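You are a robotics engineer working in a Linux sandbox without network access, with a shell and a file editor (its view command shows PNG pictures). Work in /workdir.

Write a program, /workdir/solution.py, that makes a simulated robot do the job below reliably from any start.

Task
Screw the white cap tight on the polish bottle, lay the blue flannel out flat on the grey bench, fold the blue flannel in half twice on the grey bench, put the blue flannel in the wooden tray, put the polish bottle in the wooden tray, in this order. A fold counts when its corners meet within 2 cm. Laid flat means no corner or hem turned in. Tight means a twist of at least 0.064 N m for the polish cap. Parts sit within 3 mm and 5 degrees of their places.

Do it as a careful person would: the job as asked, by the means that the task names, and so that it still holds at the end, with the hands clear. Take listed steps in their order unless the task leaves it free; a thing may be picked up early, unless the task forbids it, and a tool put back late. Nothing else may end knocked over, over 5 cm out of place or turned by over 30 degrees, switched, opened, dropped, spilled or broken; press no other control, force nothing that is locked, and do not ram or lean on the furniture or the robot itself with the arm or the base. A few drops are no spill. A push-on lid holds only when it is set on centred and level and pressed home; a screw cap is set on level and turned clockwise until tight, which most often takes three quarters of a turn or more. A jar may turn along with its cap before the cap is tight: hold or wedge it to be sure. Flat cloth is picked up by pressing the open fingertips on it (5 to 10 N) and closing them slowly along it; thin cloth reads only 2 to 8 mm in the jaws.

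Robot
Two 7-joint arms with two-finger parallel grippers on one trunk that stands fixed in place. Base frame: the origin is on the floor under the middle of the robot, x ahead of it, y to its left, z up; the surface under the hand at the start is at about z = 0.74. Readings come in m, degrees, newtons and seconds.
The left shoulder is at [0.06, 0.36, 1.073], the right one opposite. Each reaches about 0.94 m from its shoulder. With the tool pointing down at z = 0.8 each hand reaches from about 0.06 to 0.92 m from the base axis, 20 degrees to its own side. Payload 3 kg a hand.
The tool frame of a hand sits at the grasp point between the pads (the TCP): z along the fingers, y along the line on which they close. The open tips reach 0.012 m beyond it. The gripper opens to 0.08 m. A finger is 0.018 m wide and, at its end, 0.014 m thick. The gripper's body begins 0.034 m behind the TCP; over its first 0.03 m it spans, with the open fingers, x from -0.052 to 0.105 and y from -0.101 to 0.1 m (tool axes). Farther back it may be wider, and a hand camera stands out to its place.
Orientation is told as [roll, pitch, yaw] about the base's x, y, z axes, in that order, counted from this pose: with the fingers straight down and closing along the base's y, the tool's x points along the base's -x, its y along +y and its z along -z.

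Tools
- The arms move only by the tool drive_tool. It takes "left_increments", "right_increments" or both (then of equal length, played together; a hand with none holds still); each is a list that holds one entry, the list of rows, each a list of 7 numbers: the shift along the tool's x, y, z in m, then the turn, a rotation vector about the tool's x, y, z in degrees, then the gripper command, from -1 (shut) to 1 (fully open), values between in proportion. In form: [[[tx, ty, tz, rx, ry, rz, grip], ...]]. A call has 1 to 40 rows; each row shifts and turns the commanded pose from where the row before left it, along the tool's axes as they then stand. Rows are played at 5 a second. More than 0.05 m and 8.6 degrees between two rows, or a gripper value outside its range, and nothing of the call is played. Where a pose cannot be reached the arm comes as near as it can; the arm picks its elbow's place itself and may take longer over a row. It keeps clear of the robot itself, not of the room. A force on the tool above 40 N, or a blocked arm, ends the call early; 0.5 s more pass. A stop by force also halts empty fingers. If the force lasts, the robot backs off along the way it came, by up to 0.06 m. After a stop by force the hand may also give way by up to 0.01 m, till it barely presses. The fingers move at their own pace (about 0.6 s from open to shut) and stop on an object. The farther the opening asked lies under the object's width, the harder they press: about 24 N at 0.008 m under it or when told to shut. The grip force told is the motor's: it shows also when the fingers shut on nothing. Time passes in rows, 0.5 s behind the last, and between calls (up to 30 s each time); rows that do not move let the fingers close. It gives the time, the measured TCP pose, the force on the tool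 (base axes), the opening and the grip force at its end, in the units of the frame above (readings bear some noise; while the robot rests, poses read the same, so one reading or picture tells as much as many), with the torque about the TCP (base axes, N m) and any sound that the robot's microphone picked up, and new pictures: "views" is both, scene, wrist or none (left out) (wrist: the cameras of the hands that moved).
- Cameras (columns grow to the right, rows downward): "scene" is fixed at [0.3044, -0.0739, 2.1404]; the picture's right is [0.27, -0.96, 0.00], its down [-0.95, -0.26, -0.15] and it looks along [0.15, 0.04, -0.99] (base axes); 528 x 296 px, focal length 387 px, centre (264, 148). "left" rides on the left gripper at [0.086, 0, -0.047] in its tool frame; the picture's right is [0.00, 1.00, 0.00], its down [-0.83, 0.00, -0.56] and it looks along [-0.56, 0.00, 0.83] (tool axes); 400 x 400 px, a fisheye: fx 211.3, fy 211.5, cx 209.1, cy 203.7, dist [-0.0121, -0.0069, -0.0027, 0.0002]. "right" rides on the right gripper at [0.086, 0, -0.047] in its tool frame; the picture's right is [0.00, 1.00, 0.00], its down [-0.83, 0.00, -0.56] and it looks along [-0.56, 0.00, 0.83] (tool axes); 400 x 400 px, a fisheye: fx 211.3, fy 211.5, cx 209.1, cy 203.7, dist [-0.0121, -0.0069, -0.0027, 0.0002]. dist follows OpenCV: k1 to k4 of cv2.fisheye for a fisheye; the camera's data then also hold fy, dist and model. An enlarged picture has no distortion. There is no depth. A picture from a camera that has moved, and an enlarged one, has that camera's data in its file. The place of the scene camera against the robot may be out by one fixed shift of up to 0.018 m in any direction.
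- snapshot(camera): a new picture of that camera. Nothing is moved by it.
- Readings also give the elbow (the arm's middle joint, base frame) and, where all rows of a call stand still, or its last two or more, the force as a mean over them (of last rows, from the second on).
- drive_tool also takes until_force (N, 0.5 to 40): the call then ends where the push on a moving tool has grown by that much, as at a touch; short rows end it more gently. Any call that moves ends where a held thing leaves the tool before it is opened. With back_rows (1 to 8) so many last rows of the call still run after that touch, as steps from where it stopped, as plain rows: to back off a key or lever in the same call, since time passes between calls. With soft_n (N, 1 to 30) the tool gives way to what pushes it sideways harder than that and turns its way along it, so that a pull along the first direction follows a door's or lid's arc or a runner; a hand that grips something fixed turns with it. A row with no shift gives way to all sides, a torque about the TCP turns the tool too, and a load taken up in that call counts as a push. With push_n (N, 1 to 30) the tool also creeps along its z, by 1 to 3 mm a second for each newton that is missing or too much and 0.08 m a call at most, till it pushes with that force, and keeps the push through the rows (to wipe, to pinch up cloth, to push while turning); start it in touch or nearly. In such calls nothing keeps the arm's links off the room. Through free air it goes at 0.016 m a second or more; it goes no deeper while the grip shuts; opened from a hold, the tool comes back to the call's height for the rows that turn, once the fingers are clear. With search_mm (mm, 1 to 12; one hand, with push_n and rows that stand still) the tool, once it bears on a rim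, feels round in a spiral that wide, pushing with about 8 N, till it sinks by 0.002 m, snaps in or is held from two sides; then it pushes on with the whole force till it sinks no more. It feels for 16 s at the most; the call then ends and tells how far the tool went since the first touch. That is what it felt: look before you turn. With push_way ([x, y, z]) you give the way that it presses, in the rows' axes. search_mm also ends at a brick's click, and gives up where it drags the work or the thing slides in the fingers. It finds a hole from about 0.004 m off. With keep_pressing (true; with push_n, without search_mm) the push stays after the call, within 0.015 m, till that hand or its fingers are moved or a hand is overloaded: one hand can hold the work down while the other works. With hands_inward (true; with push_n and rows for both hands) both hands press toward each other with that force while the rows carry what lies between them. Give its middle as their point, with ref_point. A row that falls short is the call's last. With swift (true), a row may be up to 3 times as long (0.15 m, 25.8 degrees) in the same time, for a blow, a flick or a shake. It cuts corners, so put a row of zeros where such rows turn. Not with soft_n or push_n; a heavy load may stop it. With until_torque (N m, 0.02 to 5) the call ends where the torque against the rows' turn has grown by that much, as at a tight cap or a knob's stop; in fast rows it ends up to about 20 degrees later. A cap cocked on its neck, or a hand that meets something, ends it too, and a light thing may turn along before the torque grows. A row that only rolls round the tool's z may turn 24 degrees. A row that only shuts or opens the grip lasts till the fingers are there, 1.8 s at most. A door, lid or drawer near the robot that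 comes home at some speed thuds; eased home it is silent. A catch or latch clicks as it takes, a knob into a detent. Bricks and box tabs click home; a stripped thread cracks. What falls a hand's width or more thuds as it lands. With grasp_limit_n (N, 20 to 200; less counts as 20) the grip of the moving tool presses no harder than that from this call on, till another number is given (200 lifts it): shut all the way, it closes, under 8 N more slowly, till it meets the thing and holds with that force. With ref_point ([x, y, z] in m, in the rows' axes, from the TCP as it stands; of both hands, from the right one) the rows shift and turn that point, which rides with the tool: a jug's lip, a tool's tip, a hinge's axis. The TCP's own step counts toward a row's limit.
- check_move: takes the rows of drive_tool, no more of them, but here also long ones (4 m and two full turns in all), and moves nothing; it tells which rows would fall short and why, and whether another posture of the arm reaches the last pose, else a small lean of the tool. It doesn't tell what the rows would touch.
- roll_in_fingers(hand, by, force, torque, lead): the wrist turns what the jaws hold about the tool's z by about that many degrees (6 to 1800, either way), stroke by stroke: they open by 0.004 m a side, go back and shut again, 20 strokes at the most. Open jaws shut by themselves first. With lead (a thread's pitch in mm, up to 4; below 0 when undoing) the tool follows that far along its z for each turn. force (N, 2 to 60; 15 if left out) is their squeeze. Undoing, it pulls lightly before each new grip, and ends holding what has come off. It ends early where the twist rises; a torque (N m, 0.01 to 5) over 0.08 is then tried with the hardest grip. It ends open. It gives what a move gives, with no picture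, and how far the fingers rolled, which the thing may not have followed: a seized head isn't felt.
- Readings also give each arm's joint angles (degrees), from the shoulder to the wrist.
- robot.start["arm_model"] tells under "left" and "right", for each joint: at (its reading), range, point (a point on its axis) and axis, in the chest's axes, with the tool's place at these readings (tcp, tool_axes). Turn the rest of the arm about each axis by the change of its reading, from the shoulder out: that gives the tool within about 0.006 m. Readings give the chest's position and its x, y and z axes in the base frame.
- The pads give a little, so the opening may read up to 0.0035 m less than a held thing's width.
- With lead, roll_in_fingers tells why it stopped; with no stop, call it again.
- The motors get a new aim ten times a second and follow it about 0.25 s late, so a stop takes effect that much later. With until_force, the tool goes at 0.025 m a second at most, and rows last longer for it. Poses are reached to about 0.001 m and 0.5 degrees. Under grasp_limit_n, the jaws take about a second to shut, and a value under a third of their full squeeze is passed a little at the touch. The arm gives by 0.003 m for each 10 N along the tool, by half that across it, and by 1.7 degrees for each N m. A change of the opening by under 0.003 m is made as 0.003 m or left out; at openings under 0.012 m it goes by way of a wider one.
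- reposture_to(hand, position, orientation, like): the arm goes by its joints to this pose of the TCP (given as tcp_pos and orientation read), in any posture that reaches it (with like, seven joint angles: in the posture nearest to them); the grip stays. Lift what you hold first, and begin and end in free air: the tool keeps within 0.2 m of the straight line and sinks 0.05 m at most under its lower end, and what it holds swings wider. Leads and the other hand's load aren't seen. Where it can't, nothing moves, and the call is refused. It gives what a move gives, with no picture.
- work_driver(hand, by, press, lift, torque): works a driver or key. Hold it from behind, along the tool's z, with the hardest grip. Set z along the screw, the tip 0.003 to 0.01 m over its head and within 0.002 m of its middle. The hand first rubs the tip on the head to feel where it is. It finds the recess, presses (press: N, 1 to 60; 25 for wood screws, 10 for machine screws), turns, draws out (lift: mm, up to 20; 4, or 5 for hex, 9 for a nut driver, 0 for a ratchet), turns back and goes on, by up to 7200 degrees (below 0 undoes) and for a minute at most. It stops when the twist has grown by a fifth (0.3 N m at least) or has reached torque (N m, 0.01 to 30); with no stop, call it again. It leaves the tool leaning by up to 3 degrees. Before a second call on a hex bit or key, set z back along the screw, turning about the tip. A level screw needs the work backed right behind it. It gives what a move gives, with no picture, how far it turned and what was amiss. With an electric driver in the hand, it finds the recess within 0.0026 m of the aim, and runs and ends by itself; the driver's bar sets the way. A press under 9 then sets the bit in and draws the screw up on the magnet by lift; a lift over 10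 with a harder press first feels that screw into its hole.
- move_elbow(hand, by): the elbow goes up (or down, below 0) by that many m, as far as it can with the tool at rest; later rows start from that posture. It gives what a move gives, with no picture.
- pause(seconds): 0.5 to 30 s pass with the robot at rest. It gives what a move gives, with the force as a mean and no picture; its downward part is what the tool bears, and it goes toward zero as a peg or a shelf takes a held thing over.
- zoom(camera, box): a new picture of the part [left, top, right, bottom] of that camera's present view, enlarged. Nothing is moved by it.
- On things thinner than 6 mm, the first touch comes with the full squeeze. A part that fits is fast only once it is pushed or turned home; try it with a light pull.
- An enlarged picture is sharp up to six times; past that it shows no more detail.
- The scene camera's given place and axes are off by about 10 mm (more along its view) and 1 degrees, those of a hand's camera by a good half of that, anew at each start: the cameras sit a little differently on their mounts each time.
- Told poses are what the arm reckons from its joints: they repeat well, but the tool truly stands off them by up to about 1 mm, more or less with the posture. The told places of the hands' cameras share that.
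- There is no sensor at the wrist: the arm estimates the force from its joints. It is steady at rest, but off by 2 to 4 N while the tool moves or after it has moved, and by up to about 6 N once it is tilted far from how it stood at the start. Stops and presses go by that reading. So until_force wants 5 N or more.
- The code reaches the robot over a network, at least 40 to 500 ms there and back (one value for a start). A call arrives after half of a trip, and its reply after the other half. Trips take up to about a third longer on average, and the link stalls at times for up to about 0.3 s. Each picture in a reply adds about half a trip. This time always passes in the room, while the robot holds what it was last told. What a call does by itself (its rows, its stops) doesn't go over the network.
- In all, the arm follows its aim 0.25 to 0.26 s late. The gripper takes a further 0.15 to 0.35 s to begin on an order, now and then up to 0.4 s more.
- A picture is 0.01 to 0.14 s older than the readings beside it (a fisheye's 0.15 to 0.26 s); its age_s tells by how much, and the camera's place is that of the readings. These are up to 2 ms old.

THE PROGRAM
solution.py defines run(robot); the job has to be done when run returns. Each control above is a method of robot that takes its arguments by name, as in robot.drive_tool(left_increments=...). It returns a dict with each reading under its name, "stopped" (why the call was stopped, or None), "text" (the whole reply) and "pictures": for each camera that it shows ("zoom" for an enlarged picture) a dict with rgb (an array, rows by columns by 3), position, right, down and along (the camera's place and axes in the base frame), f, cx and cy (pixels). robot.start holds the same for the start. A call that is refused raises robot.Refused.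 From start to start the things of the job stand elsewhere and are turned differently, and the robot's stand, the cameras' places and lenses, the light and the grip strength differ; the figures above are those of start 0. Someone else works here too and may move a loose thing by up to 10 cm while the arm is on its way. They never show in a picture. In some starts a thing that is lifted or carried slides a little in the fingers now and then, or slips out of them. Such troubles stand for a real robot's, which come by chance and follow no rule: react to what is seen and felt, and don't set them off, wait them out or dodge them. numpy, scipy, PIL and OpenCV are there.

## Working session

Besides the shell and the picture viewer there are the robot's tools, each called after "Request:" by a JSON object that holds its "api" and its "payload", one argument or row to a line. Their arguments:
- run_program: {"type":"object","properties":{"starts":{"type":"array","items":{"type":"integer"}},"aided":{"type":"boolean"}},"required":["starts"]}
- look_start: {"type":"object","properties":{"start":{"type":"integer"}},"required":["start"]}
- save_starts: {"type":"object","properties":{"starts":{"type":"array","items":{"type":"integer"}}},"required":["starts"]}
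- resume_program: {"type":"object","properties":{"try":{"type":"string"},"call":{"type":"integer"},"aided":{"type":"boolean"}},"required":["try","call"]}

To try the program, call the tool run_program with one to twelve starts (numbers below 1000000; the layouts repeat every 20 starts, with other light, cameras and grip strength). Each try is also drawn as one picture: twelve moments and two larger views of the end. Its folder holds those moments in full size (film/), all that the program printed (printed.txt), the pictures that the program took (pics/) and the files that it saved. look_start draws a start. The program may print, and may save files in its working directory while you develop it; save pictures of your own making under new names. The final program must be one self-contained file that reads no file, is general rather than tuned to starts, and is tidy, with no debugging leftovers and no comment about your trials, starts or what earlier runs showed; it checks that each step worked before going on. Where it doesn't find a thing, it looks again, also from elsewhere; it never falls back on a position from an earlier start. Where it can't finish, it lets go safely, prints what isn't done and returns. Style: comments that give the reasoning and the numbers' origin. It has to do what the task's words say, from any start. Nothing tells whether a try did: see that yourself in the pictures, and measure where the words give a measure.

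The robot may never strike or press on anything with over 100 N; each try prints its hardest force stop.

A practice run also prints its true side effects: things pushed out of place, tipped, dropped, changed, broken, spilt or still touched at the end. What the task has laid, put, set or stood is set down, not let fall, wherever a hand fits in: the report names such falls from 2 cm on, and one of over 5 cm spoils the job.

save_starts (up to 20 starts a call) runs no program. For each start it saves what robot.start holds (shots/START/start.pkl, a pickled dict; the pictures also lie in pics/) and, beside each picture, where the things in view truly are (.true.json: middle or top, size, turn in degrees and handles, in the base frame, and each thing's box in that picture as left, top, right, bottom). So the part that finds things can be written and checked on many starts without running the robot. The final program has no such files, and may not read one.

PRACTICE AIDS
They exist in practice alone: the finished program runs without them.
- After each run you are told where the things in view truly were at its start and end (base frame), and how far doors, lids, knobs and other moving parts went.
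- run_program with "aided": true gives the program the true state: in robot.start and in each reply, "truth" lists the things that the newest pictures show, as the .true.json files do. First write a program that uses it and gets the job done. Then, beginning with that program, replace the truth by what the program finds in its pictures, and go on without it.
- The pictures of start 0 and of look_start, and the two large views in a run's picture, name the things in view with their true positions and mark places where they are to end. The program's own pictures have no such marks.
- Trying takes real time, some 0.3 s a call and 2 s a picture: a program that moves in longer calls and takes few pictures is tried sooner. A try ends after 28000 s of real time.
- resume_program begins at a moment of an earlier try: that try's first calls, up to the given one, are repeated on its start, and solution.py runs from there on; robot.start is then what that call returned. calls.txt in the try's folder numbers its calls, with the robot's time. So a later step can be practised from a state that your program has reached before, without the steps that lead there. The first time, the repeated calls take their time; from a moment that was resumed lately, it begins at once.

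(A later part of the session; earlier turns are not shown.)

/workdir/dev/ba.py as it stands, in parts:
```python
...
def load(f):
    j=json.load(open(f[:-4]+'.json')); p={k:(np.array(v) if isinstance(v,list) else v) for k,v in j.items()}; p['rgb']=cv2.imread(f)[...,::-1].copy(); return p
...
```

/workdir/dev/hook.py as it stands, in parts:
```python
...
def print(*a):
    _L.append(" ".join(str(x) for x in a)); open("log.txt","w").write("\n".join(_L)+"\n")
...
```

View /workdir/dev/m.png

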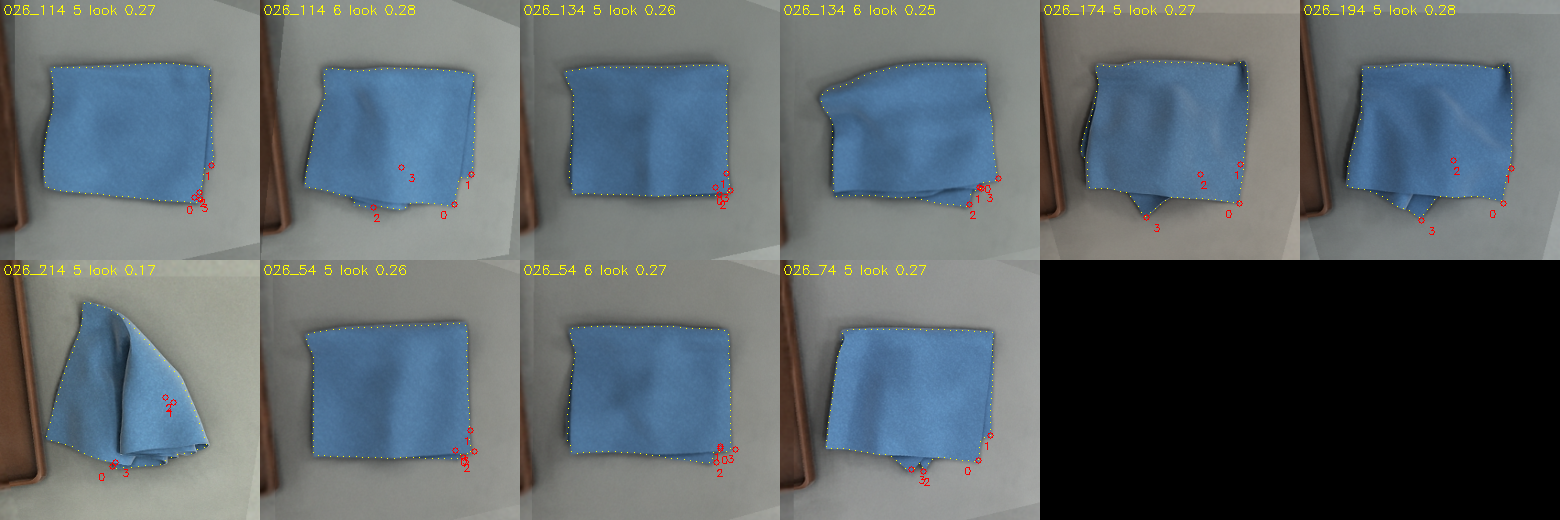

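```bash
cd /workdir; ls runs | tail -40; cut -c1-260 runs/026_start34/log.txt | sed -n 1,140p
```

```text
020_start48
020_start5
020_start75
020_start85
021_start29
021_start49
021_start9
022_start109
022_start14
022_start29
022_start54
022_start69
022_start94
023_start109
023_start14
023_start29
023_start54
023_start69
023_start94
024_start28
024_start48
024_start8
025_start114
025_start14
025_start34
025_start54
025_start74
025_start94
026_start114
026_start134
026_start14
026_start154
026_start174
026_start194
026_start214
026_start234
026_start34
026_start54
026_start74
026_start94
1 calibrate:369 t2+1.9(5) l[0.44, 0.22, 0.97][0, 0, 0] w79.9 F[1, 0, 1] r[0.44, -0.32, 0.97][0, 0, 0] w79.9 F[1, 1, 0]  
2 calibrate:369 t4+1.7(5) l[0.4, 0.15, 0.95][0, 0, 10] w79.9 F[0, 0, -1] r[0.4, -0.25, 0.95][0, 0, -10] w79.9 F[2, 0, 0]  
3 calibrate:369 t6+2.4(6) l[0.421, 0.17, 0.951][0, 0, -25] w79.9 F[0, -1, 1] r[0.42, -0.27, 0.95][0, 0, 25] w79.9 F[0, 2, 1]  
4 calibrate:369 t8+2.4(8) l[0.6, 0.25, 0.96][0, 0, -35] w79.9 F[1, -1, 0] r[0.6, -0.35, 0.96][0, 0, 35] w79.9 F[0, 1, -1]  
5 calibrate:369 t11+2.4(7) l[0.56, 0.15, 0.971][0, 0, -5] w79.9 F[0, -1, 0] r[0.559, -0.25, 0.97][0, 0, 5] w79.9 F[-1, 1, -1]  
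6 calibrate:369 t13+2.3(6) l[0.5, 0.151, 1.1][0, 0, 0] w79.9 F[1, -1, 0] r[0.5, -0.25, 1.1][0, 0, 0] w79.9 F[0, 0, 0]  
cal {'left': [2.9, -1.7, 5.8, 0.0], 'right': [-6.9, -2.4, 7.6, 2.2]} {'left': array([-0.01930237, -0.01921844], dtype=float32), 'right': array([-0.06897449, -0.00815392], dtype=float32)}
7 park:426 t16+2.6(6) l[0.38, 0.33, 1.0][0, 0, 0] w79.9 F[0, -2, 1]  
8 survey:398 t17+1.6(4) r[0.554, -0.293, 1.116][0, 0, 0] w79.9 F[1, 1, 0]  
S look [[0.432, -0.298, 0.742], [0.521, -0.297, 0.741], [0.703, -0.276, 0.741], [0.468, -0.177, 0.741]] 0.3 0.815 sides [0.089, 0.183, 0.255, 0.126]
flat? 0.295 [(0.096, 3.3), (0.094, 3.1), (0.005, 0.4), (0.05, 2.9)]
10 take:493 check every row is in reach
11 take:495 t25+7.6(13) r[0.676, -0.262, 0.859][0, 0, 153] w34.3 F[1, 0, -1]  
take right 0 [0.704, -0.276] [-0.899, 0.439] 0.3260501055909983
S  [[0.432, -0.298, 0.742], [0.521, -0.297, 0.741], [0.703, -0.276, 0.741], [0.468, -0.177, 0.741]] 0.3 0.815 sides [0.089, 0.183, 0.255, 0.126]
12 pinch:476 t26+1.3(3) r[0.677, -0.262, 0.821][0, 0, 154] w34.3 F[1, 0, 0]  
13 press:460 t28+1.3(3) r[0.676, -0.263, 0.761][0, 0, 154] w34.3 F[0, 0, 0]  
14 press:461 t30+2.1(9) r[0.677, -0.262, 0.754][0, 0, 154] w34.3 F[1, 0, 2] stopped in row 7 (right hand): the force on the tool changed by as much as was asked; the commanded pose now l 
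15 stroke:468 t32+2.9(16) r[0.663, -0.256, 0.754][0, 0, 154] w2.4 F[0, -2, 6]  
16 pinch:479 t34+1.0(6) r[0.661, -0.256, 0.774][0, 0, 154] w2.4 F[0, 0, 0]  
17 hang_and_lay:549 t35+1.6(9) r[0.662, -0.254, 0.801][-20, -23, 158] w2.4 F[0, 2, 0]  
18 hang_and_lay:551 check every row is in reach
19 take:493 check every row is in reach
20 take:495 t42+6.7(31) l[0.496, -0.196, 0.86][0, 0, -130] w34.6 F[0, 0, 1]  
take left -90 [0.471, -0.179] [0.76, -0.65] 0.7570885322491231
S  [[0.431, -0.298, 0.742], [0.521, -0.297, 0.741], [0.685, -0.266, 0.784], [0.468, -0.177, 0.741]] 0.27 0.813 sides [0.09, 0.172, 0.238, 0.127]
21 pinch:476 t43+1.3(7) l[0.494, -0.2, 0.82][0, 0, -131] w34.6 F[1, 0, 0]  
22 press:460 t44+1.3(6) l[0.494, -0.199, 0.762][0, 0, -131] w34.6 F[1, -1, 2]  
23 press:461 t47+2.2(11) l[0.494, -0.199, 0.754][0, 0, -131] w24.7 F[1, -1, 0] stopped in row 7 (left hand): the force on the tool changed by as much as was asked; the commanded pose now li 
24 stroke:468 t50+3.4(19) l[0.508, -0.21, 0.754][0, 0, -130] w2.2 F[-1, 1, 7]  
25 pinch:479 t51+1.1(6) l[0.507, -0.21, 0.774][0, 0, -130] w2.2 F[0, -2, 0]  
26 hang_and_lay:572 t56+4.9(34) l[0.25, -0.15, 1.13][7, 7, 136] w1.9 F[1, 0, 1] r[0.25, -0.38, 1.13][-7, -7, 136] w2.4 F[1, 1, 0]  
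27 hang_and_lay:573 t59+3.0(16) r[0.25, -0.413, 1.13][-7, -7, 136] w2.4 F[2, 6, 0] stopped in row 11 (right hand): the force on the tool changed by as much as was asked; the commanded pose now  
apart 0.25649999999999995 {'left': 0.0019, 'right': 0.0024}
28 hang_and_lay:590 t65+5.6(40) l[0.631, -0.142, 0.768][0, 0, 135] w1.9 F[-1, -6, 1] r[0.632, -0.4, 0.768][0, 0, 135] w2.4 F[-1, 5, 0]  
29 unpinch:508 t68+3.0(18) l[0.631, -0.144, 0.756][0, 0, 135] w2.2 F[1, -4, 4] stopped in row 10 (left hand): the force on the tool changed by as much as was asked; the commanded pose now l 
30 stroke:468 t70+2.8(17) l[0.646, -0.13, 0.754][0, 0, 135] w34.6 F[-1, -3, 4]  
31 unpinch:510 t72+1.2(7) l[0.646, -0.129, 0.792][0, 0, 135] w34.1 F[1, -1, 2]  
32 unpinch:508 t74+2.8(14) r[0.632, -0.4, 0.754][0, 0, 135] w2.4 F[0, 1, 0] stopped in row 10 (right hand): the force on the tool changed by as much as was asked; the commanded pose now  
33 stroke:468 t77+2.8(15) r[0.647, -0.414, 0.754][0, 0, 135] w33.4 F[-2, 2, 6]  
34 unpinch:510 t78+1.2(5) r[0.647, -0.414, 0.791][0, 0, 135] w33.6 F[1, 1, 0]  
35 park:426 t86+7.7(12) l[0.381, 0.33, 0.999][0, 0, 0] w34.1 F[0, 0, 1]  
36 survey:398 t89+2.9(6) r[0.508, -0.308, 1.116][0, 0, 135] w33.6 F[-1, 1, 0]  
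S look [[0.281, -0.101, 0.741], [0.272, -0.413, 0.741], [0.662, -0.435, 0.746], [0.64, -0.146, 0.741]] 0.98 0.754 sides [0.312, 0.391, 0.29, 0.362]
flat? 0.986 [(0.002, 0.4), (0.009, 0.9), (0.003, 0.7), (0.054, 2.7)]
38 take:493 check every row is in reach
39 take:495 t99+10.0(14) r[0.638, -0.414, 0.889][0, 0, -136] w33.6 F[0, 1, 1]  
40 take:495 t100+1.2(4) r[0.638, -0.414, 0.859][0, 0, -136] w33.6 F[0, 1, 1]  
take right 90 [0.663, -0.434] [-0.657, 0.754] 0.7810852699847914
S  [[0.281, -0.101, 0.741], [0.272, -0.413, 0.741], [0.662, -0.435, 0.746], [0.64, -0.146, 0.741]] 0.98 0.754 sides [0.312, 0.391, 0.29, 0.362]
41 pinch:476 t101+1.2(2) r[0.643, -0.412, 0.821][0, 0, -139] w33.6 F[2, 0, 1]  
42 press:460 t103+1.3(3) r[0.643, -0.41, 0.761][0, 0, -139] w33.6 F[0, -1, 0]  
43 press:461 t105+2.1(9) r[0.643, -0.411, 0.754][0, 0, -139] w33.6 F[1, 2, 2] stopped in row 6 (right hand): the force on the tool changed by as much as was asked; the commanded pose now l 
44 stroke:468 t108+2.9(15) r[0.633, -0.399, 0.754][0, 0, -139] w0.0 F[1, -2, 9]  
45 pinch:479 t109+1.1(5) r[0.632, -0.398, 0.775][0, 0, -139] w0.0 F[0, 0, 0]  
46 take:493 check every row is in reach
47 take:495 t118+9.2(16) r[0.643, -0.411, 0.86][0, 0, 131] w34.1 F[0, 0, 0]  
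take right 0 [0.659, -0.433] [-0.647, 0.763] 0.6589241418819106
S  [[0.284, -0.102, 0.741], [0.273, -0.414, 0.741], [0.658, -0.435, 0.742], [0.644, -0.15, 0.741]] 0.98 0.753 sides [0.312, 0.386, 0.285, 0.363]
48 pinch:476 t119+1.2(2) r[0.639, -0.41, 0.82][0, 0, 130] w34.1 F[-1, -2, 0]  
49 press:460 t120+1.2(3) r[0.638, -0.409, 0.762][0, 0, 130] w34.1 F[0, 0, 1]  
50 press:461 t122+2.0(7) r[0.639, -0.41, 0.755][0, 0, 130] w34.1 F[0, 0, 1] stopped in row 6 (right hand): the force on the tool changed by as much as was asked; the commanded pose now l 
51 stroke:468 t126+3.4(16) r[0.629, -0.398, 0.754][0, 0, 130] w2.4 F[1, -2, 8]  
52 pinch:479 t127+1.0(6) r[0.628, -0.396, 0.776][0, 0, 130] w2.4 F[0, 1, 0]  
53 bring_near:536 t129+2.6(14) r[0.459, -0.247, 0.764][0, 0, 130] w2.4 F[0, 0, 1]  
54 unpinch:508 t132+2.2(10) r[0.46, -0.247, 0.758][0, 0, 130] w2.4 F[1, 0, 4] stopped in row 7 (right hand): the force on the tool changed by as much as was asked; the commanded pose now l 
55 stroke:468 t134+2.8(13) r[0.473, -0.262, 0.756][0, 0, 130] w34.3 F[0, 2, 4]  
56 unpinch:510 t135+1.0(5) r[0.472, -0.262, 0.795][0, 0, 130] w34.6 F[0, 1, 0]  
FAILED the flannel is not laid flat
```

```bash
cd /workdir; grep -h -E "^S (fold1|hang|fold2|scoop|fold3)" runs/026_start54/log.txt runs/026_start134/log.txt runs/026_start114/log.txt | cut -c1-150; python3 - <<'E'
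import json,glob,cv2
t=json.load(open(glob.glob('/workdir/shots/14/pics/*scene.true.json')[0]))
t=t if isinstance(t,list) else t.get('things',t)
for x in t:
    if 'flannel' in x['name'] or 'tray' in x['name']: print(x)
fs=sorted(glob.glob('/workdir/runs/026_start54/pics/*.png')); print(len(fs), [f.split('/')[-1] for f in fs[-30:]])
E
```

```text
S hang [[0.483, -0.106, 0.764], [0.454, -0.412, 0.767], [0.465, -0.421, 0.765], [0.493, -0.117, 0.768]] 0.07 0.962 sides [0.307, 0.014, 0.305, 0.015]
S fold1 [[0.377, -0.298, 0.743], [0.69, -0.335, 0.742], [0.698, -0.328, 0.741], [0.387, -0.29, 0.741]] 0.51 0.758 sides [0.315, 0.011, 0.313, 0.013]
S hang [[0.523, -0.311, 0.785], [0.558, -0.311, 0.787], [0.543, -0.304, 0.77], [0.529, -0.292, 0.788]] 0.08 0.941 sides [0.035, 0.024, 0.026, 0.02]
S fold2 [[0.464, -0.323, 0.742], [0.49, -0.318, 0.741], [0.456, -0.309, 0.743], [0.465, -0.299, 0.744]] 0.26 0.77 sides [0.026, 0.035, 0.013, 0.024]
S scoop [[0.469, -0.328, 0.741], [0.484, -0.319, 0.741], [0.452, -0.309, 0.742], [0.467, -0.304, 0.744]] 0.25 0.776 sides [0.017, 0.034, 0.016, 0.024]
S scoop [[0.469, -0.328, 0.741], [0.484, -0.32, 0.741], [0.452, -0.311, 0.743], [0.467, -0.306, 0.744]] 0.23 0.78 sides [0.017, 0.033, 0.016, 0.022]
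S hang [[0.595, -0.307, 0.78], [0.605, -0.296, 0.773], [0.596, -0.289, 0.757], [0.598, -0.285, 0.78]] 0.07 0.941 sides [0.016, 0.02, 0.023, 0.022]
S fold3 [[0.464, -0.33, 0.741], [0.467, -0.312, 0.741], [0.448, -0.306, 0.744], [0.465, -0.312, 0.743]] 0.27 0.766 sides [0.018, 0.02, 0.018, 0.018]
S hang [[0.487, -0.108, 0.764], [0.463, -0.414, 0.767], [0.469, -0.422, 0.767], [0.488, -0.118, 0.768]] 0.06 0.962 sides [0.307, 0.01, 0.305, 0.011]
S fold1 [[0.376, -0.299, 0.742], [0.688, -0.333, 0.742], [0.699, -0.327, 0.741], [0.386, -0.29, 0.741]] 0.51 0.758 sides [0.314, 0.013, 0.315, 0.013]
S hang [[0.524, -0.303, 0.784], [0.554, -0.313, 0.788], [0.549, -0.305, 0.768], [0.528, -0.297, 0.791]] 0.08 0.943 sides [0.032, 0.022, 0.032, 0.01]
S fold2 [[0.462, -0.322, 0.744], [0.483, -0.317, 0.741], [0.457, -0.308, 0.745], [0.465, -0.303, 0.746]] 0.26 0.769 sides [0.022, 0.028, 0.009, 0.019]
S scoop [[0.508, -0.344, 0.741], [0.496, -0.324, 0.741], [0.47, -0.317, 0.745], [0.492, -0.321, 0.744]] 0.24 0.788 sides [0.023, 0.027, 0.022, 0.028]
S scoop [[0.503, -0.332, 0.743], [0.496, -0.321, 0.741], [0.47, -0.312, 0.746], [0.492, -0.316, 0.744]] 0.22 0.789 sides [0.013, 0.028, 0.022, 0.019]
S hang [[0.581, -0.319, 0.815], [0.597, -0.298, 0.782], [0.587, -0.283, 0.771], [0.577, -0.293, 0.8]] 0.08 0.942 sides [0.042, 0.021, 0.032, 0.03]
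S fold3 [[0.493, -0.336, 0.741], [0.481, -0.315, 0.741], [0.462, -0.301, 0.744], [0.483, -0.313, 0.743]] 0.25 0.77 sides [0.024, 0.024, 0.024, 0.025]
S hang [[0.478, -0.113, 0.764], [0.458, -0.419, 0.768], [0.462, -0.427, 0.767], [0.483, -0.127, 0.769]] 0.07 0.963 sides [0.307, 0.009, 0.301, 0.016]
S fold1 [[0.376, -0.291, 0.742], [0.687, -0.332, 0.744], [0.697, -0.325, 0.743], [0.384, -0.286, 0.741]] 0.52 0.757 sides [0.314, 0.012, 0.315, 0.009]
S hang [[0.524, -0.297, 0.77], [0.566, -0.308, 0.793], [0.547, -0.299, 0.77], [0.527, -0.289, 0.77]] 0.07 0.943 sides [0.049, 0.031, 0.022, 0.009]
S fold2 [[0.445, -0.302, 0.745], [0.489, -0.317, 0.741], [0.454, -0.301, 0.743], [0.447, -0.295, 0.743]] 0.27 0.769 sides [0.047, 0.039, 0.009, 0.008]
S scoop [[0.439, -0.299, 0.746], [0.48, -0.315, 0.741], [0.447, -0.297, 0.743], [0.439, -0.291, 0.743]] 0.26 0.77 sides [0.044, 0.038, 0.01, 0.009]
S scoop [[0.44, -0.302, 0.75], [0.479, -0.319, 0.741], [0.445, -0.302, 0.743], [0.437, -0.296, 0.744]] 0.24 0.776 sides [0.043, 0.038, 0.01, 0.009]
S hang [[0.585, -0.277, 0.764], [0.603, -0.31, 0.786], [0.597, -0.238, 0.741], [0.583, -0.242, 0.741]] 0.09 0.935 sides [0.044, 0.085, 0.015, 0.042]
S fold3 [[0.441, -0.292, 0.741], [0.479, -0.313, 0.741], [0.437, -0.187, 0.741], [0.489, -0.224, 0.745]] 0.28 0.77 sides [0.043, 0.133, 0.064, 0.083]
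{'name': 'blue flannel', 'centre': [0.538, -0.293, 0.763], 'corners': [[0.468, -0.177, 0.741], [0.454, -0.383, 0.741], [0.703, -0.276, 0.741], [0.606, -0.163, 0.769]], 'top_z': 0.815, 'own_corners': [[0.432, -0.298, 0.742], [0.521, -0.297, 0.741], [0.703, -0.276, 0.741], [0.468, -0.177, 0.741]], 'lies_open': 0.3, 'box': [250, 58, 328, 114]}
{'name': 'care tray', 'top': [0.559, 0.051, 0.745], 'size': [0.225, 0.31], 'yaw': -82.0}
{'name': 'wooden tray', 'centre': [0.559, 0.051, 0.752], 'size': [0.235, 0.32, 0.025], 'yaw': -82.0, 'tilt': 0, 'foot_top_z': [0.74, 0.765], 'box': [179, 105, 291, 204]}
43 ['007_left.png', '007_right.png', '010_right.png', '011_zoom.png', '013_right.png', '024_left.png', '047_right.png', '048_zoom.png', '057_left.png', '057_right.png', '058_left.png', '058_right.png', '065_right.png', '066_zoom.png', '072_right.png', '078_left.png', '079_left.png', '079_right.png', '085_right.png', '086_zoom.png', '087_right.png', '090_right.png', '091_right.png', '092_left.png', '095_left.png', '097_left.png', '098_left.png', '098_right.png', '104_right.png', '105_zoom.png']
```

```bash
cd /workdir; python3 - <<'E'
import cv2,numpy as np
d='runs/026_start54/pics/'
ims=[]
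for n in ['007_right','087_right','090_right','091_right']:
    im=cv2.imread(d+n+'.png'); ims.append(cv2.resize(im[200:380,110:310],None,fx=3.5,fy=3.5,interpolation=cv2.INTER_CUBIC))
cv2.imwrite('dev/m.png',np.vstack([np.hstack(ims[:2]),np.hstack(ims[2:])]))
E
ls runs/026_start54 runs/026_start54/film; grep -n -A12 "S fold2" runs/026_start54/log.txt | cut -c1-170
```

```text
runs/026_start54:
calls.txt
film
film.png
keep.pkl
log.txt
pics
printed.txt
solution.py

runs/026_start54/film:
00_0s.png
01_12s.png
02_38s.png
03_51s.png
04_65s.png
05_87s.png
06_108s.png
07_134s.png
08_154s.png
09_174s.png
10_211s.png
11_232s.png
78:S fold2 [[0.464, -0.323, 0.742], [0.49, -0.318, 0.741], [0.456, -0.309, 0.743], [0.465, -0.299, 0.744]] 0.26 0.77 sides [0.026, 0.035, 0.013, 0.024]
79-# box [0.17, 0.203]
80-66 scoop:703 t187+3.9(8) r[0.604, -0.282, 0.768][8, 0, 92] w50.0 F[-2, 1, 1]  
81-67 scoop:704 t189+2.4(11) r[0.605, -0.283, 0.758][8, 0, 92] w50.0 F[-3, 2, 1] stopped in row 8 (right hand): the force on the tool changed by as much as was asked; the
82-68 scoop:705 t193+4.1(25) r[0.597, -0.284, 0.756][8, 0, 92] w11.3 F[0, 2, 8]  
83-69 scoop:706 t195+1.8(10) r[0.594, -0.283, 0.765][8, 0, 92] w4.6 F[-2, 2, 0]  
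84-S scoop [[0.469, -0.328, 0.741], [0.484, -0.319, 0.741], [0.452, -0.309, 0.742], [0.467, -0.304, 0.744]] 0.25 0.776 sides [0.017, 0.034, 0.016, 0.024]
85-70 scoop:703 t200+4.8(24) l[0.598, -0.143, 0.769][-8, 0, -88] w49.8 F[-2, -2, 1]  
86-71 scoop:704 t202+2.4(12) l[0.597, -0.143, 0.758][-8, 0, -88] w49.8 F[-2, -1, 2] stopped in row 8 (left hand): the force on the tool changed by as much as was asked; t
87-72 scoop:705 t211+9.1(52) l[0.588, -0.144, 0.754][-8, 0, -88] w6.3 F[1, 1, 7]  
88-73 scoop:706 t213+1.6(10) l[0.587, -0.144, 0.763][-8, 0, -88] w4.2 F[-1, -2, 0]  
89-S scoop [[0.469, -0.328, 0.741], [0.484, -0.32, 0.741], [0.452, -0.311, 0.743], [0.467, -0.306, 0.744]] 0.23 0.78 sides [0.017, 0.033, 0.016, 0.022]
90-74 carry_lay:689 t215+2.4(18) l[0.586, -0.144, 0.92][0, -12, -88] w4.2 F[-1, 0, 1] r[0.594, -0.282, 0.92][0, -12, 92] w4.6 F[-2, 1, 1]  
```

View /workdir/dev/m.png

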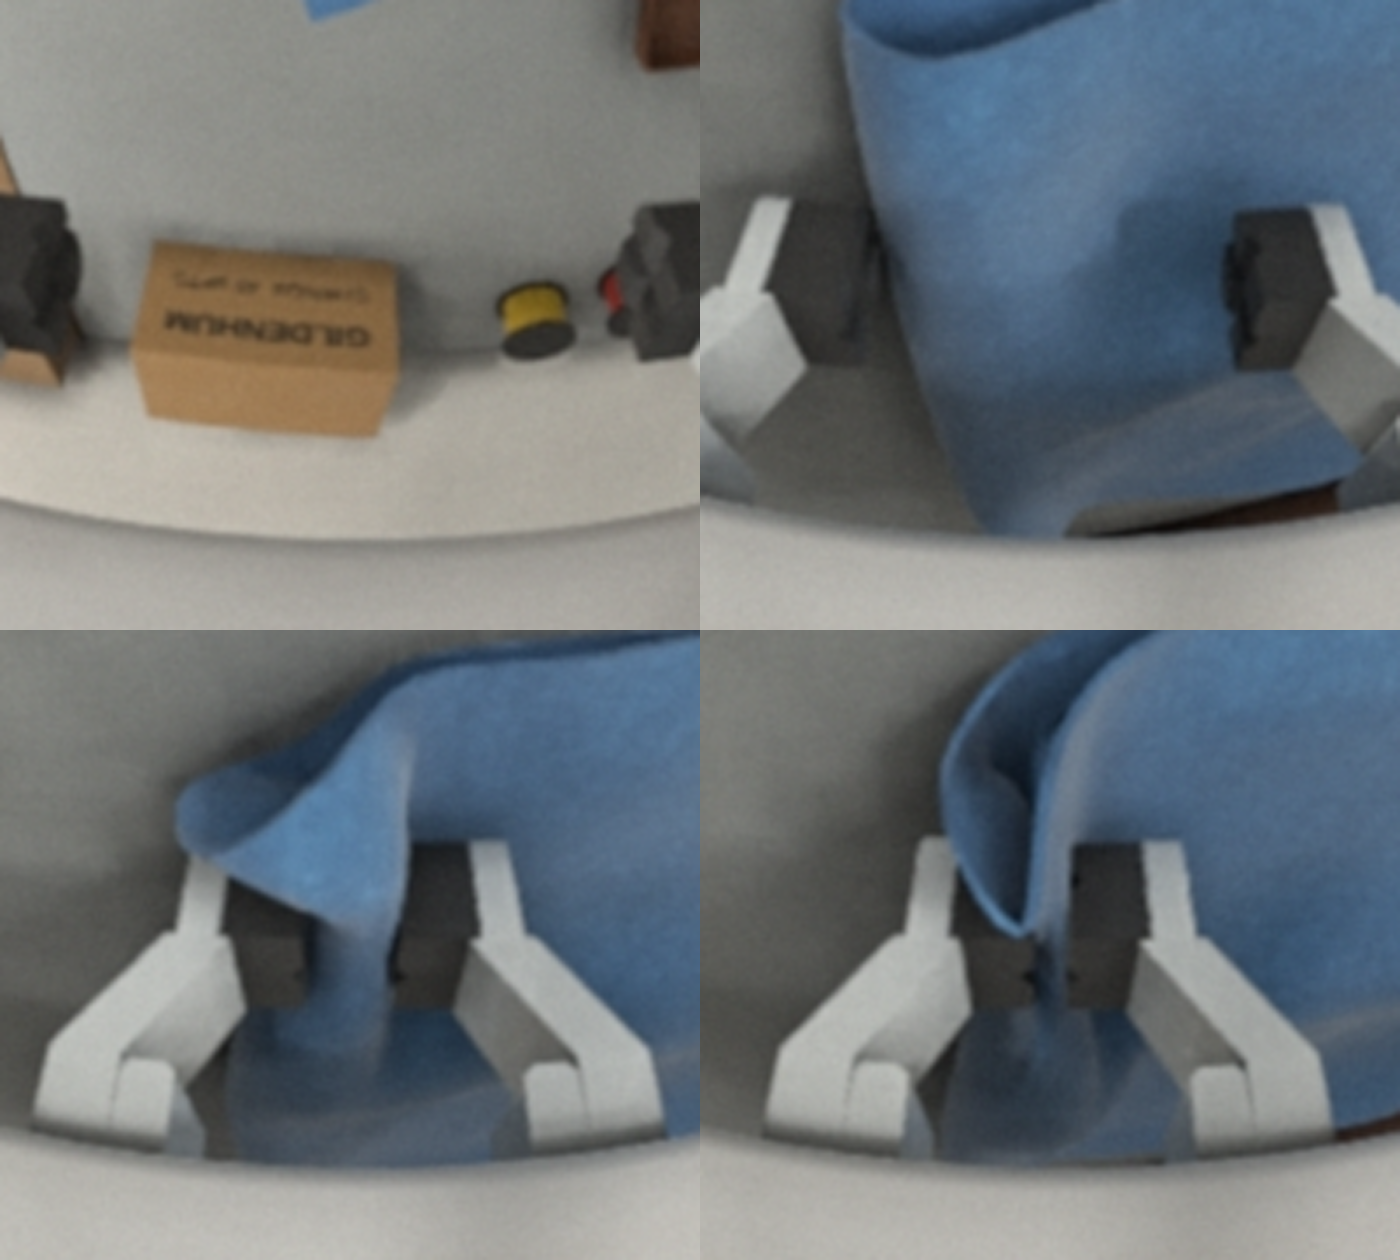

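```bash
cd /workdir; python3 dev/keeps.py 4 380 look '026_start34@1:2' '026_start154@1:2' '026_start234@1:2' '026_start54@1:2' '026_start14@1:2' '026_start74@1:2' '026_start94@1:2' '026_start114@1:2'; grep -h "flat?" runs/026_start*/log.txt | grep -v "0\.[23]"; for s in 34 154 234 54 14 74; do grep -E "take left|stroke:468|apart|pinch:479" runs/026_start$s/log.txt | head -6| cut -c1-130; echo; done
```

```text
flat? 0.991 [(0.004, 0.4), (0.007, 1.3), (0.004, 0.0), (0.013, 0.5)]
flat? 0.985 [(0.003, 0.4), (0.008, 1.0), (0.003, 0.7), (0.01, 0.8)]
flat? 0.991 [(0.001, 0.4), (0.009, 0.8), (0.004, 0.7), (0.011, 0.5)]
flat? 0.988 [(0.003, 0.4), (0.009, 0.9), (0.001, 0.9), (0.024, 2.9)]
flat? 0.989 [(0.005, 0.5), (0.008, 0.6), (0.003, 0.8), (0.006, 0.8)]
flat? 0.991 [(0.0, 0.8), (0.009, 1.0), (0.003, 0.7), (0.023, 2.7)]
flat? 0.986 [(0.002, 0.4), (0.009, 0.9), (0.003, 0.7), (0.054, 2.7)]
flat? 0.987 [(0.0, 0.9), (0.007, 1.2), (0.003, 0.6), (0.01, 0.9)]
flat? 0.987 [(0.004, 0.5), (0.008, 1.1), (0.002, 0.7), (0.011, 0.5)]
flat? 0.982 [(0.002, 0.5), (0.007, 0.7), (0.005, 0.9), (0.011, 0.7)]
15 stroke:468 t32+2.9(16) r[0.663, -0.256, 0.754][0, 0, 154] w2.4 F[0, -2, 6]  
16 pinch:479 t34+1.0(6) r[0.661, -0.256, 0.774][0, 0, 154] w2.4 F[0, 0, 0]  
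take left -90 [0.471, -0.179] [0.76, -0.65] 0.7570885322491231
24 stroke:468 t50+3.4(19) l[0.508, -0.21, 0.754][0, 0, -130] w2.2 F[-1, 1, 7]  
25 pinch:479 t51+1.1(6) l[0.507, -0.21, 0.774][0, 0, -130] w2.2 F[0, -2, 0]  
apart 0.25649999999999995 {'left': 0.0019, 'right': 0.0024}

15 stroke:468 t29+2.7(17) r[0.659, -0.257, 0.754][0, 0, 154] w2.7 F[3, -2, 8]  
16 pinch:479 t30+0.9(7) r[0.658, -0.257, 0.774][0, 0, 154] w2.7 F[3, -4, -2]  
take left -90 [0.47, -0.177] [0.781, -0.624] 0.6378763392358351
24 stroke:468 t45+2.7(15) l[0.507, -0.208, 0.754][0, 0, -128] w2.1 F[-3, 1, 8]  
25 pinch:479 t46+1.0(8) l[0.507, -0.207, 0.775][0, 0, -128] w1.9 F[-1, -2, -1]  
apart 0.2589 {'left': 0.0021, 'right': 0.0027}

15 stroke:468 t27+2.7(12) r[0.66, -0.251, 0.754][0, 0, 154] w2.6 F[2, 1, 5]  
16 pinch:479 t28+0.8(5) r[0.658, -0.251, 0.775][0, 0, 154] w2.6 F[1, 1, -1]  
take left -90 [0.47, -0.178] [0.763, -0.646] 0.6670259324012058
24 stroke:468 t41+2.6(16) l[0.506, -0.209, 0.754][0, 0, -130] w2.9 F[-2, 1, 6]  
25 pinch:479 t43+1.4(9) l[0.506, -0.209, 0.775][0, 0, -130] w2.2 F[-2, 0, 0]  
apart 0.251 {'left': 0.0022, 'right': 0.0026}

15 stroke:468 t29+2.7(15) r[0.661, -0.253, 0.754][0, 0, 154] w2.7 F[1, 1, 7]  
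16 pinch:479 t30+0.9(6) r[0.658, -0.252, 0.774][0, 0, 154] w2.7 F[-2, 1, -1]  
take left -90 [0.47, -0.18] [0.768, -0.641] 0.8564456879665867
24 stroke:468 t45+2.7(18) l[0.506, -0.211, 0.754][0, 0, -130] w2.7 F[-1, 0, 5]  
25 pinch:479 t46+1.1(7) l[0.506, -0.21, 0.775][0, 0, -130] w2.7 F[-2, -1, 0]  
apart 0.2524 {'left': 0.0027, 'right': 0.0027}

15 stroke:468 t27+2.5(15) r[0.662, -0.256, 0.754][0, 0, 154] w2.5 F[3, -1, 6]  
16 pinch:479 t28+0.8(5) r[0.661, -0.256, 0.774][0, 0, 154] w2.5 F[0, -2, -1]  
take left -90 [0.469, -0.179] [0.777, -0.63] 0.6332277418384974
24 stroke:468 t42+2.6(15) l[0.506, -0.209, 0.754][0, 0, -129] w2.1 F[-1, 2, 8]  
25 pinch:479 t42+0.9(6) l[0.506, -0.208, 0.774][0, 0, -129] w2.1 F[0, 0, 0]  
apart 0.2566 {'left': 0.002, 'right': 0.0025}

15 stroke:468 t35+2.9(18) r[0.661, -0.254, 0.754][0, 0, 154] w2.8 F[2, -1, 8]  
16 pinch:479 t36+1.1(6) r[0.658, -0.253, 0.774][0, 0, 154] w2.8 F[0, 0, -1]  
take left -90 [0.47, -0.176] [0.761, -0.649] 0.5992070036654411
24 stroke:468 t54+3.0(20) l[0.507, -0.208, 0.754][0, 0, -130] w2.4 F[-1, 2, 6]  
25 pinch:479 t55+1.1(7) l[0.507, -0.207, 0.774][0, 0, -130] w2.4 F[1, -1, -2]  
apart 0.2633 {'left': 0.0026, 'right': 0.0028}
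```

View /workdir/dev/m.png

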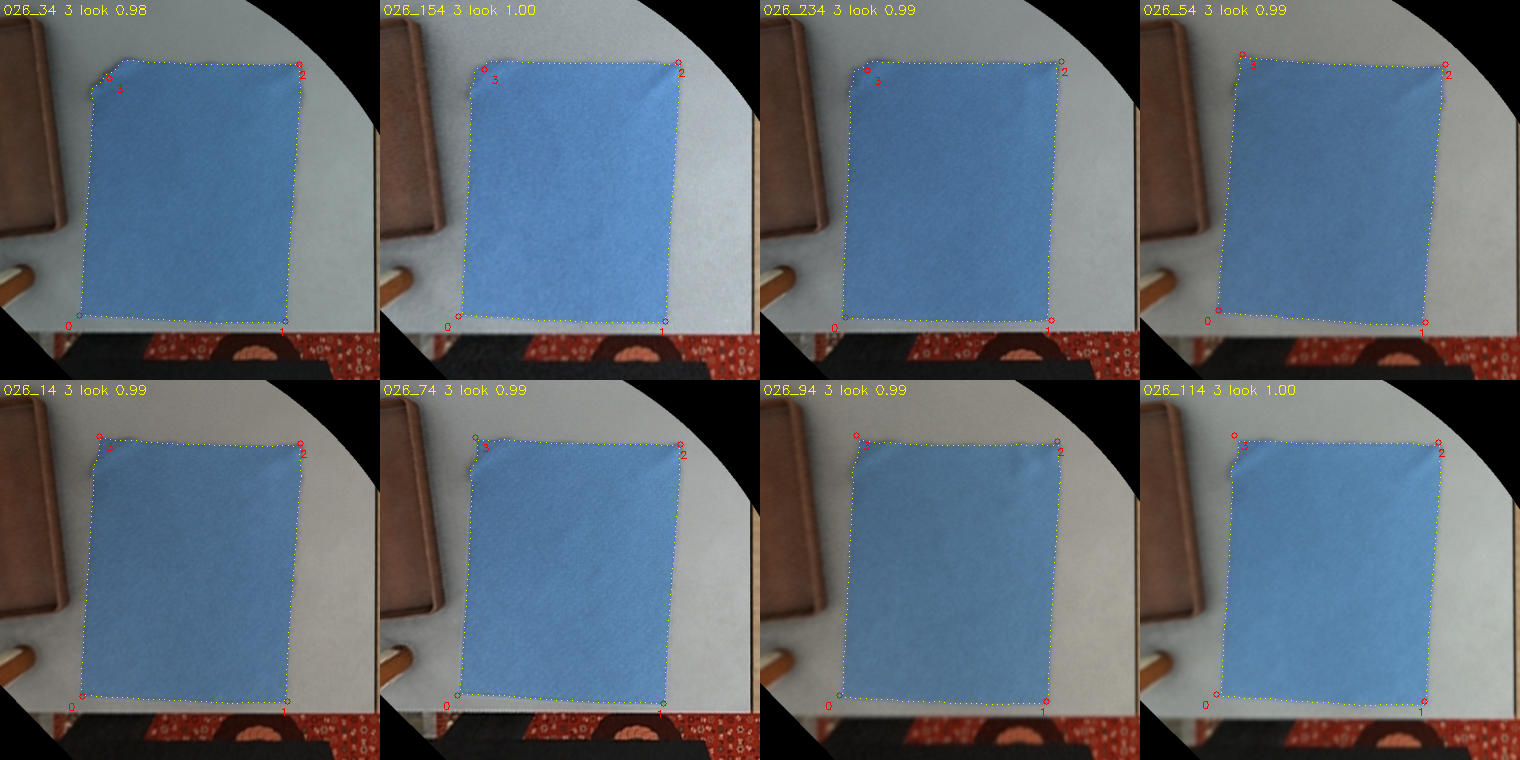

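```bash
cd /workdir; python3 - <<'E'
import glob,re,ast,numpy as np
for f in sorted(glob.glob('runs/0[12]*/log.txt')):
    out=[]
    for l in open(f):
        m=re.match(r'S (\w*) (\[\[.*\]\]) (\S+) (\S+)',l)
        if m and float(m[3])>0.97:
            C=np.array(ast.literal_eval(m[2])); d=lambda a,b:int(round(1000*np.linalg.norm(C[a]-C[b])))
            s=(d(0,1),d(1,2),d(2,3),d(3,0),'diag',d(0,2),d(1,3))
            if not out or out[-1]!=s: out.append(s)
    if out: print(f.split('/')[1],out[:2])
E
```

```text
016_start9 [(313, 394, 299, 384, 'diag', 504, 485), (311, 392, 296, 379, 'diag', 504, 477)]
017_start49 [(305, 388, 311, 377, 'diag', 493, 489), (305, 388, 309, 381, 'diag', 493, 491)]
023_start109 [(312, 392, 304, 389, 'diag', 505, 489)]
023_start14 [(314, 394, 307, 394, 'diag', 508, 495)]
023_start29 [(312, 393, 304, 390, 'diag', 508, 488)]
023_start54 [(313, 393, 309, 392, 'diag', 509, 493)]
023_start69 [(315, 393, 301, 388, 'diag', 504, 490)]
023_start94 [(314, 394, 312, 393, 'diag', 509, 496)]
025_start114 [(313, 393, 311, 393, 'diag', 509, 495)]
025_start14 [(313, 393, 308, 395, 'diag', 508, 495)]
025_start34 [(314, 395, 312, 395, 'diag', 508, 499)]
025_start54 [(312, 394, 310, 393, 'diag', 509, 495)]
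025_start74 [(314, 393, 310, 392, 'diag', 508, 495)]
025_start94 [(314, 392, 312, 394, 'diag', 509, 496)]
026_start114 [(314, 393, 308, 392, 'diag', 508, 493)]
026_start134 [(313, 392, 307, 394, 'diag', 508, 493)]
026_start14 [(312, 393, 306, 395, 'diag', 508, 493)]
026_start154 [(314, 394, 295, 376, 'diag', 510, 471), (313, 386, 286, 376, 'diag', 498, 470)]
026_start174 [(312, 392, 306, 391, 'diag', 505, 493)]
026_start194 [(313, 394, 308, 393, 'diag', 508, 495)]
026_start214 [(314, 392, 311, 393, 'diag', 506, 498)]
026_start234 [(313, 393, 295, 376, 'diag', 509, 471), (313, 383, 287, 377, 'diag', 498, 470)]
026_start34 [(312, 391, 290, 362, 'diag', 507, 455), (312, 386, 285, 363, 'diag', 501, 455)]
026_start54 [(314, 393, 308, 390, 'diag', 508, 492)]
026_start74 [(313, 394, 311, 391, 'diag', 509, 494)]
026_start94 [(313, 393, 303, 394, 'diag', 506, 493)]
```

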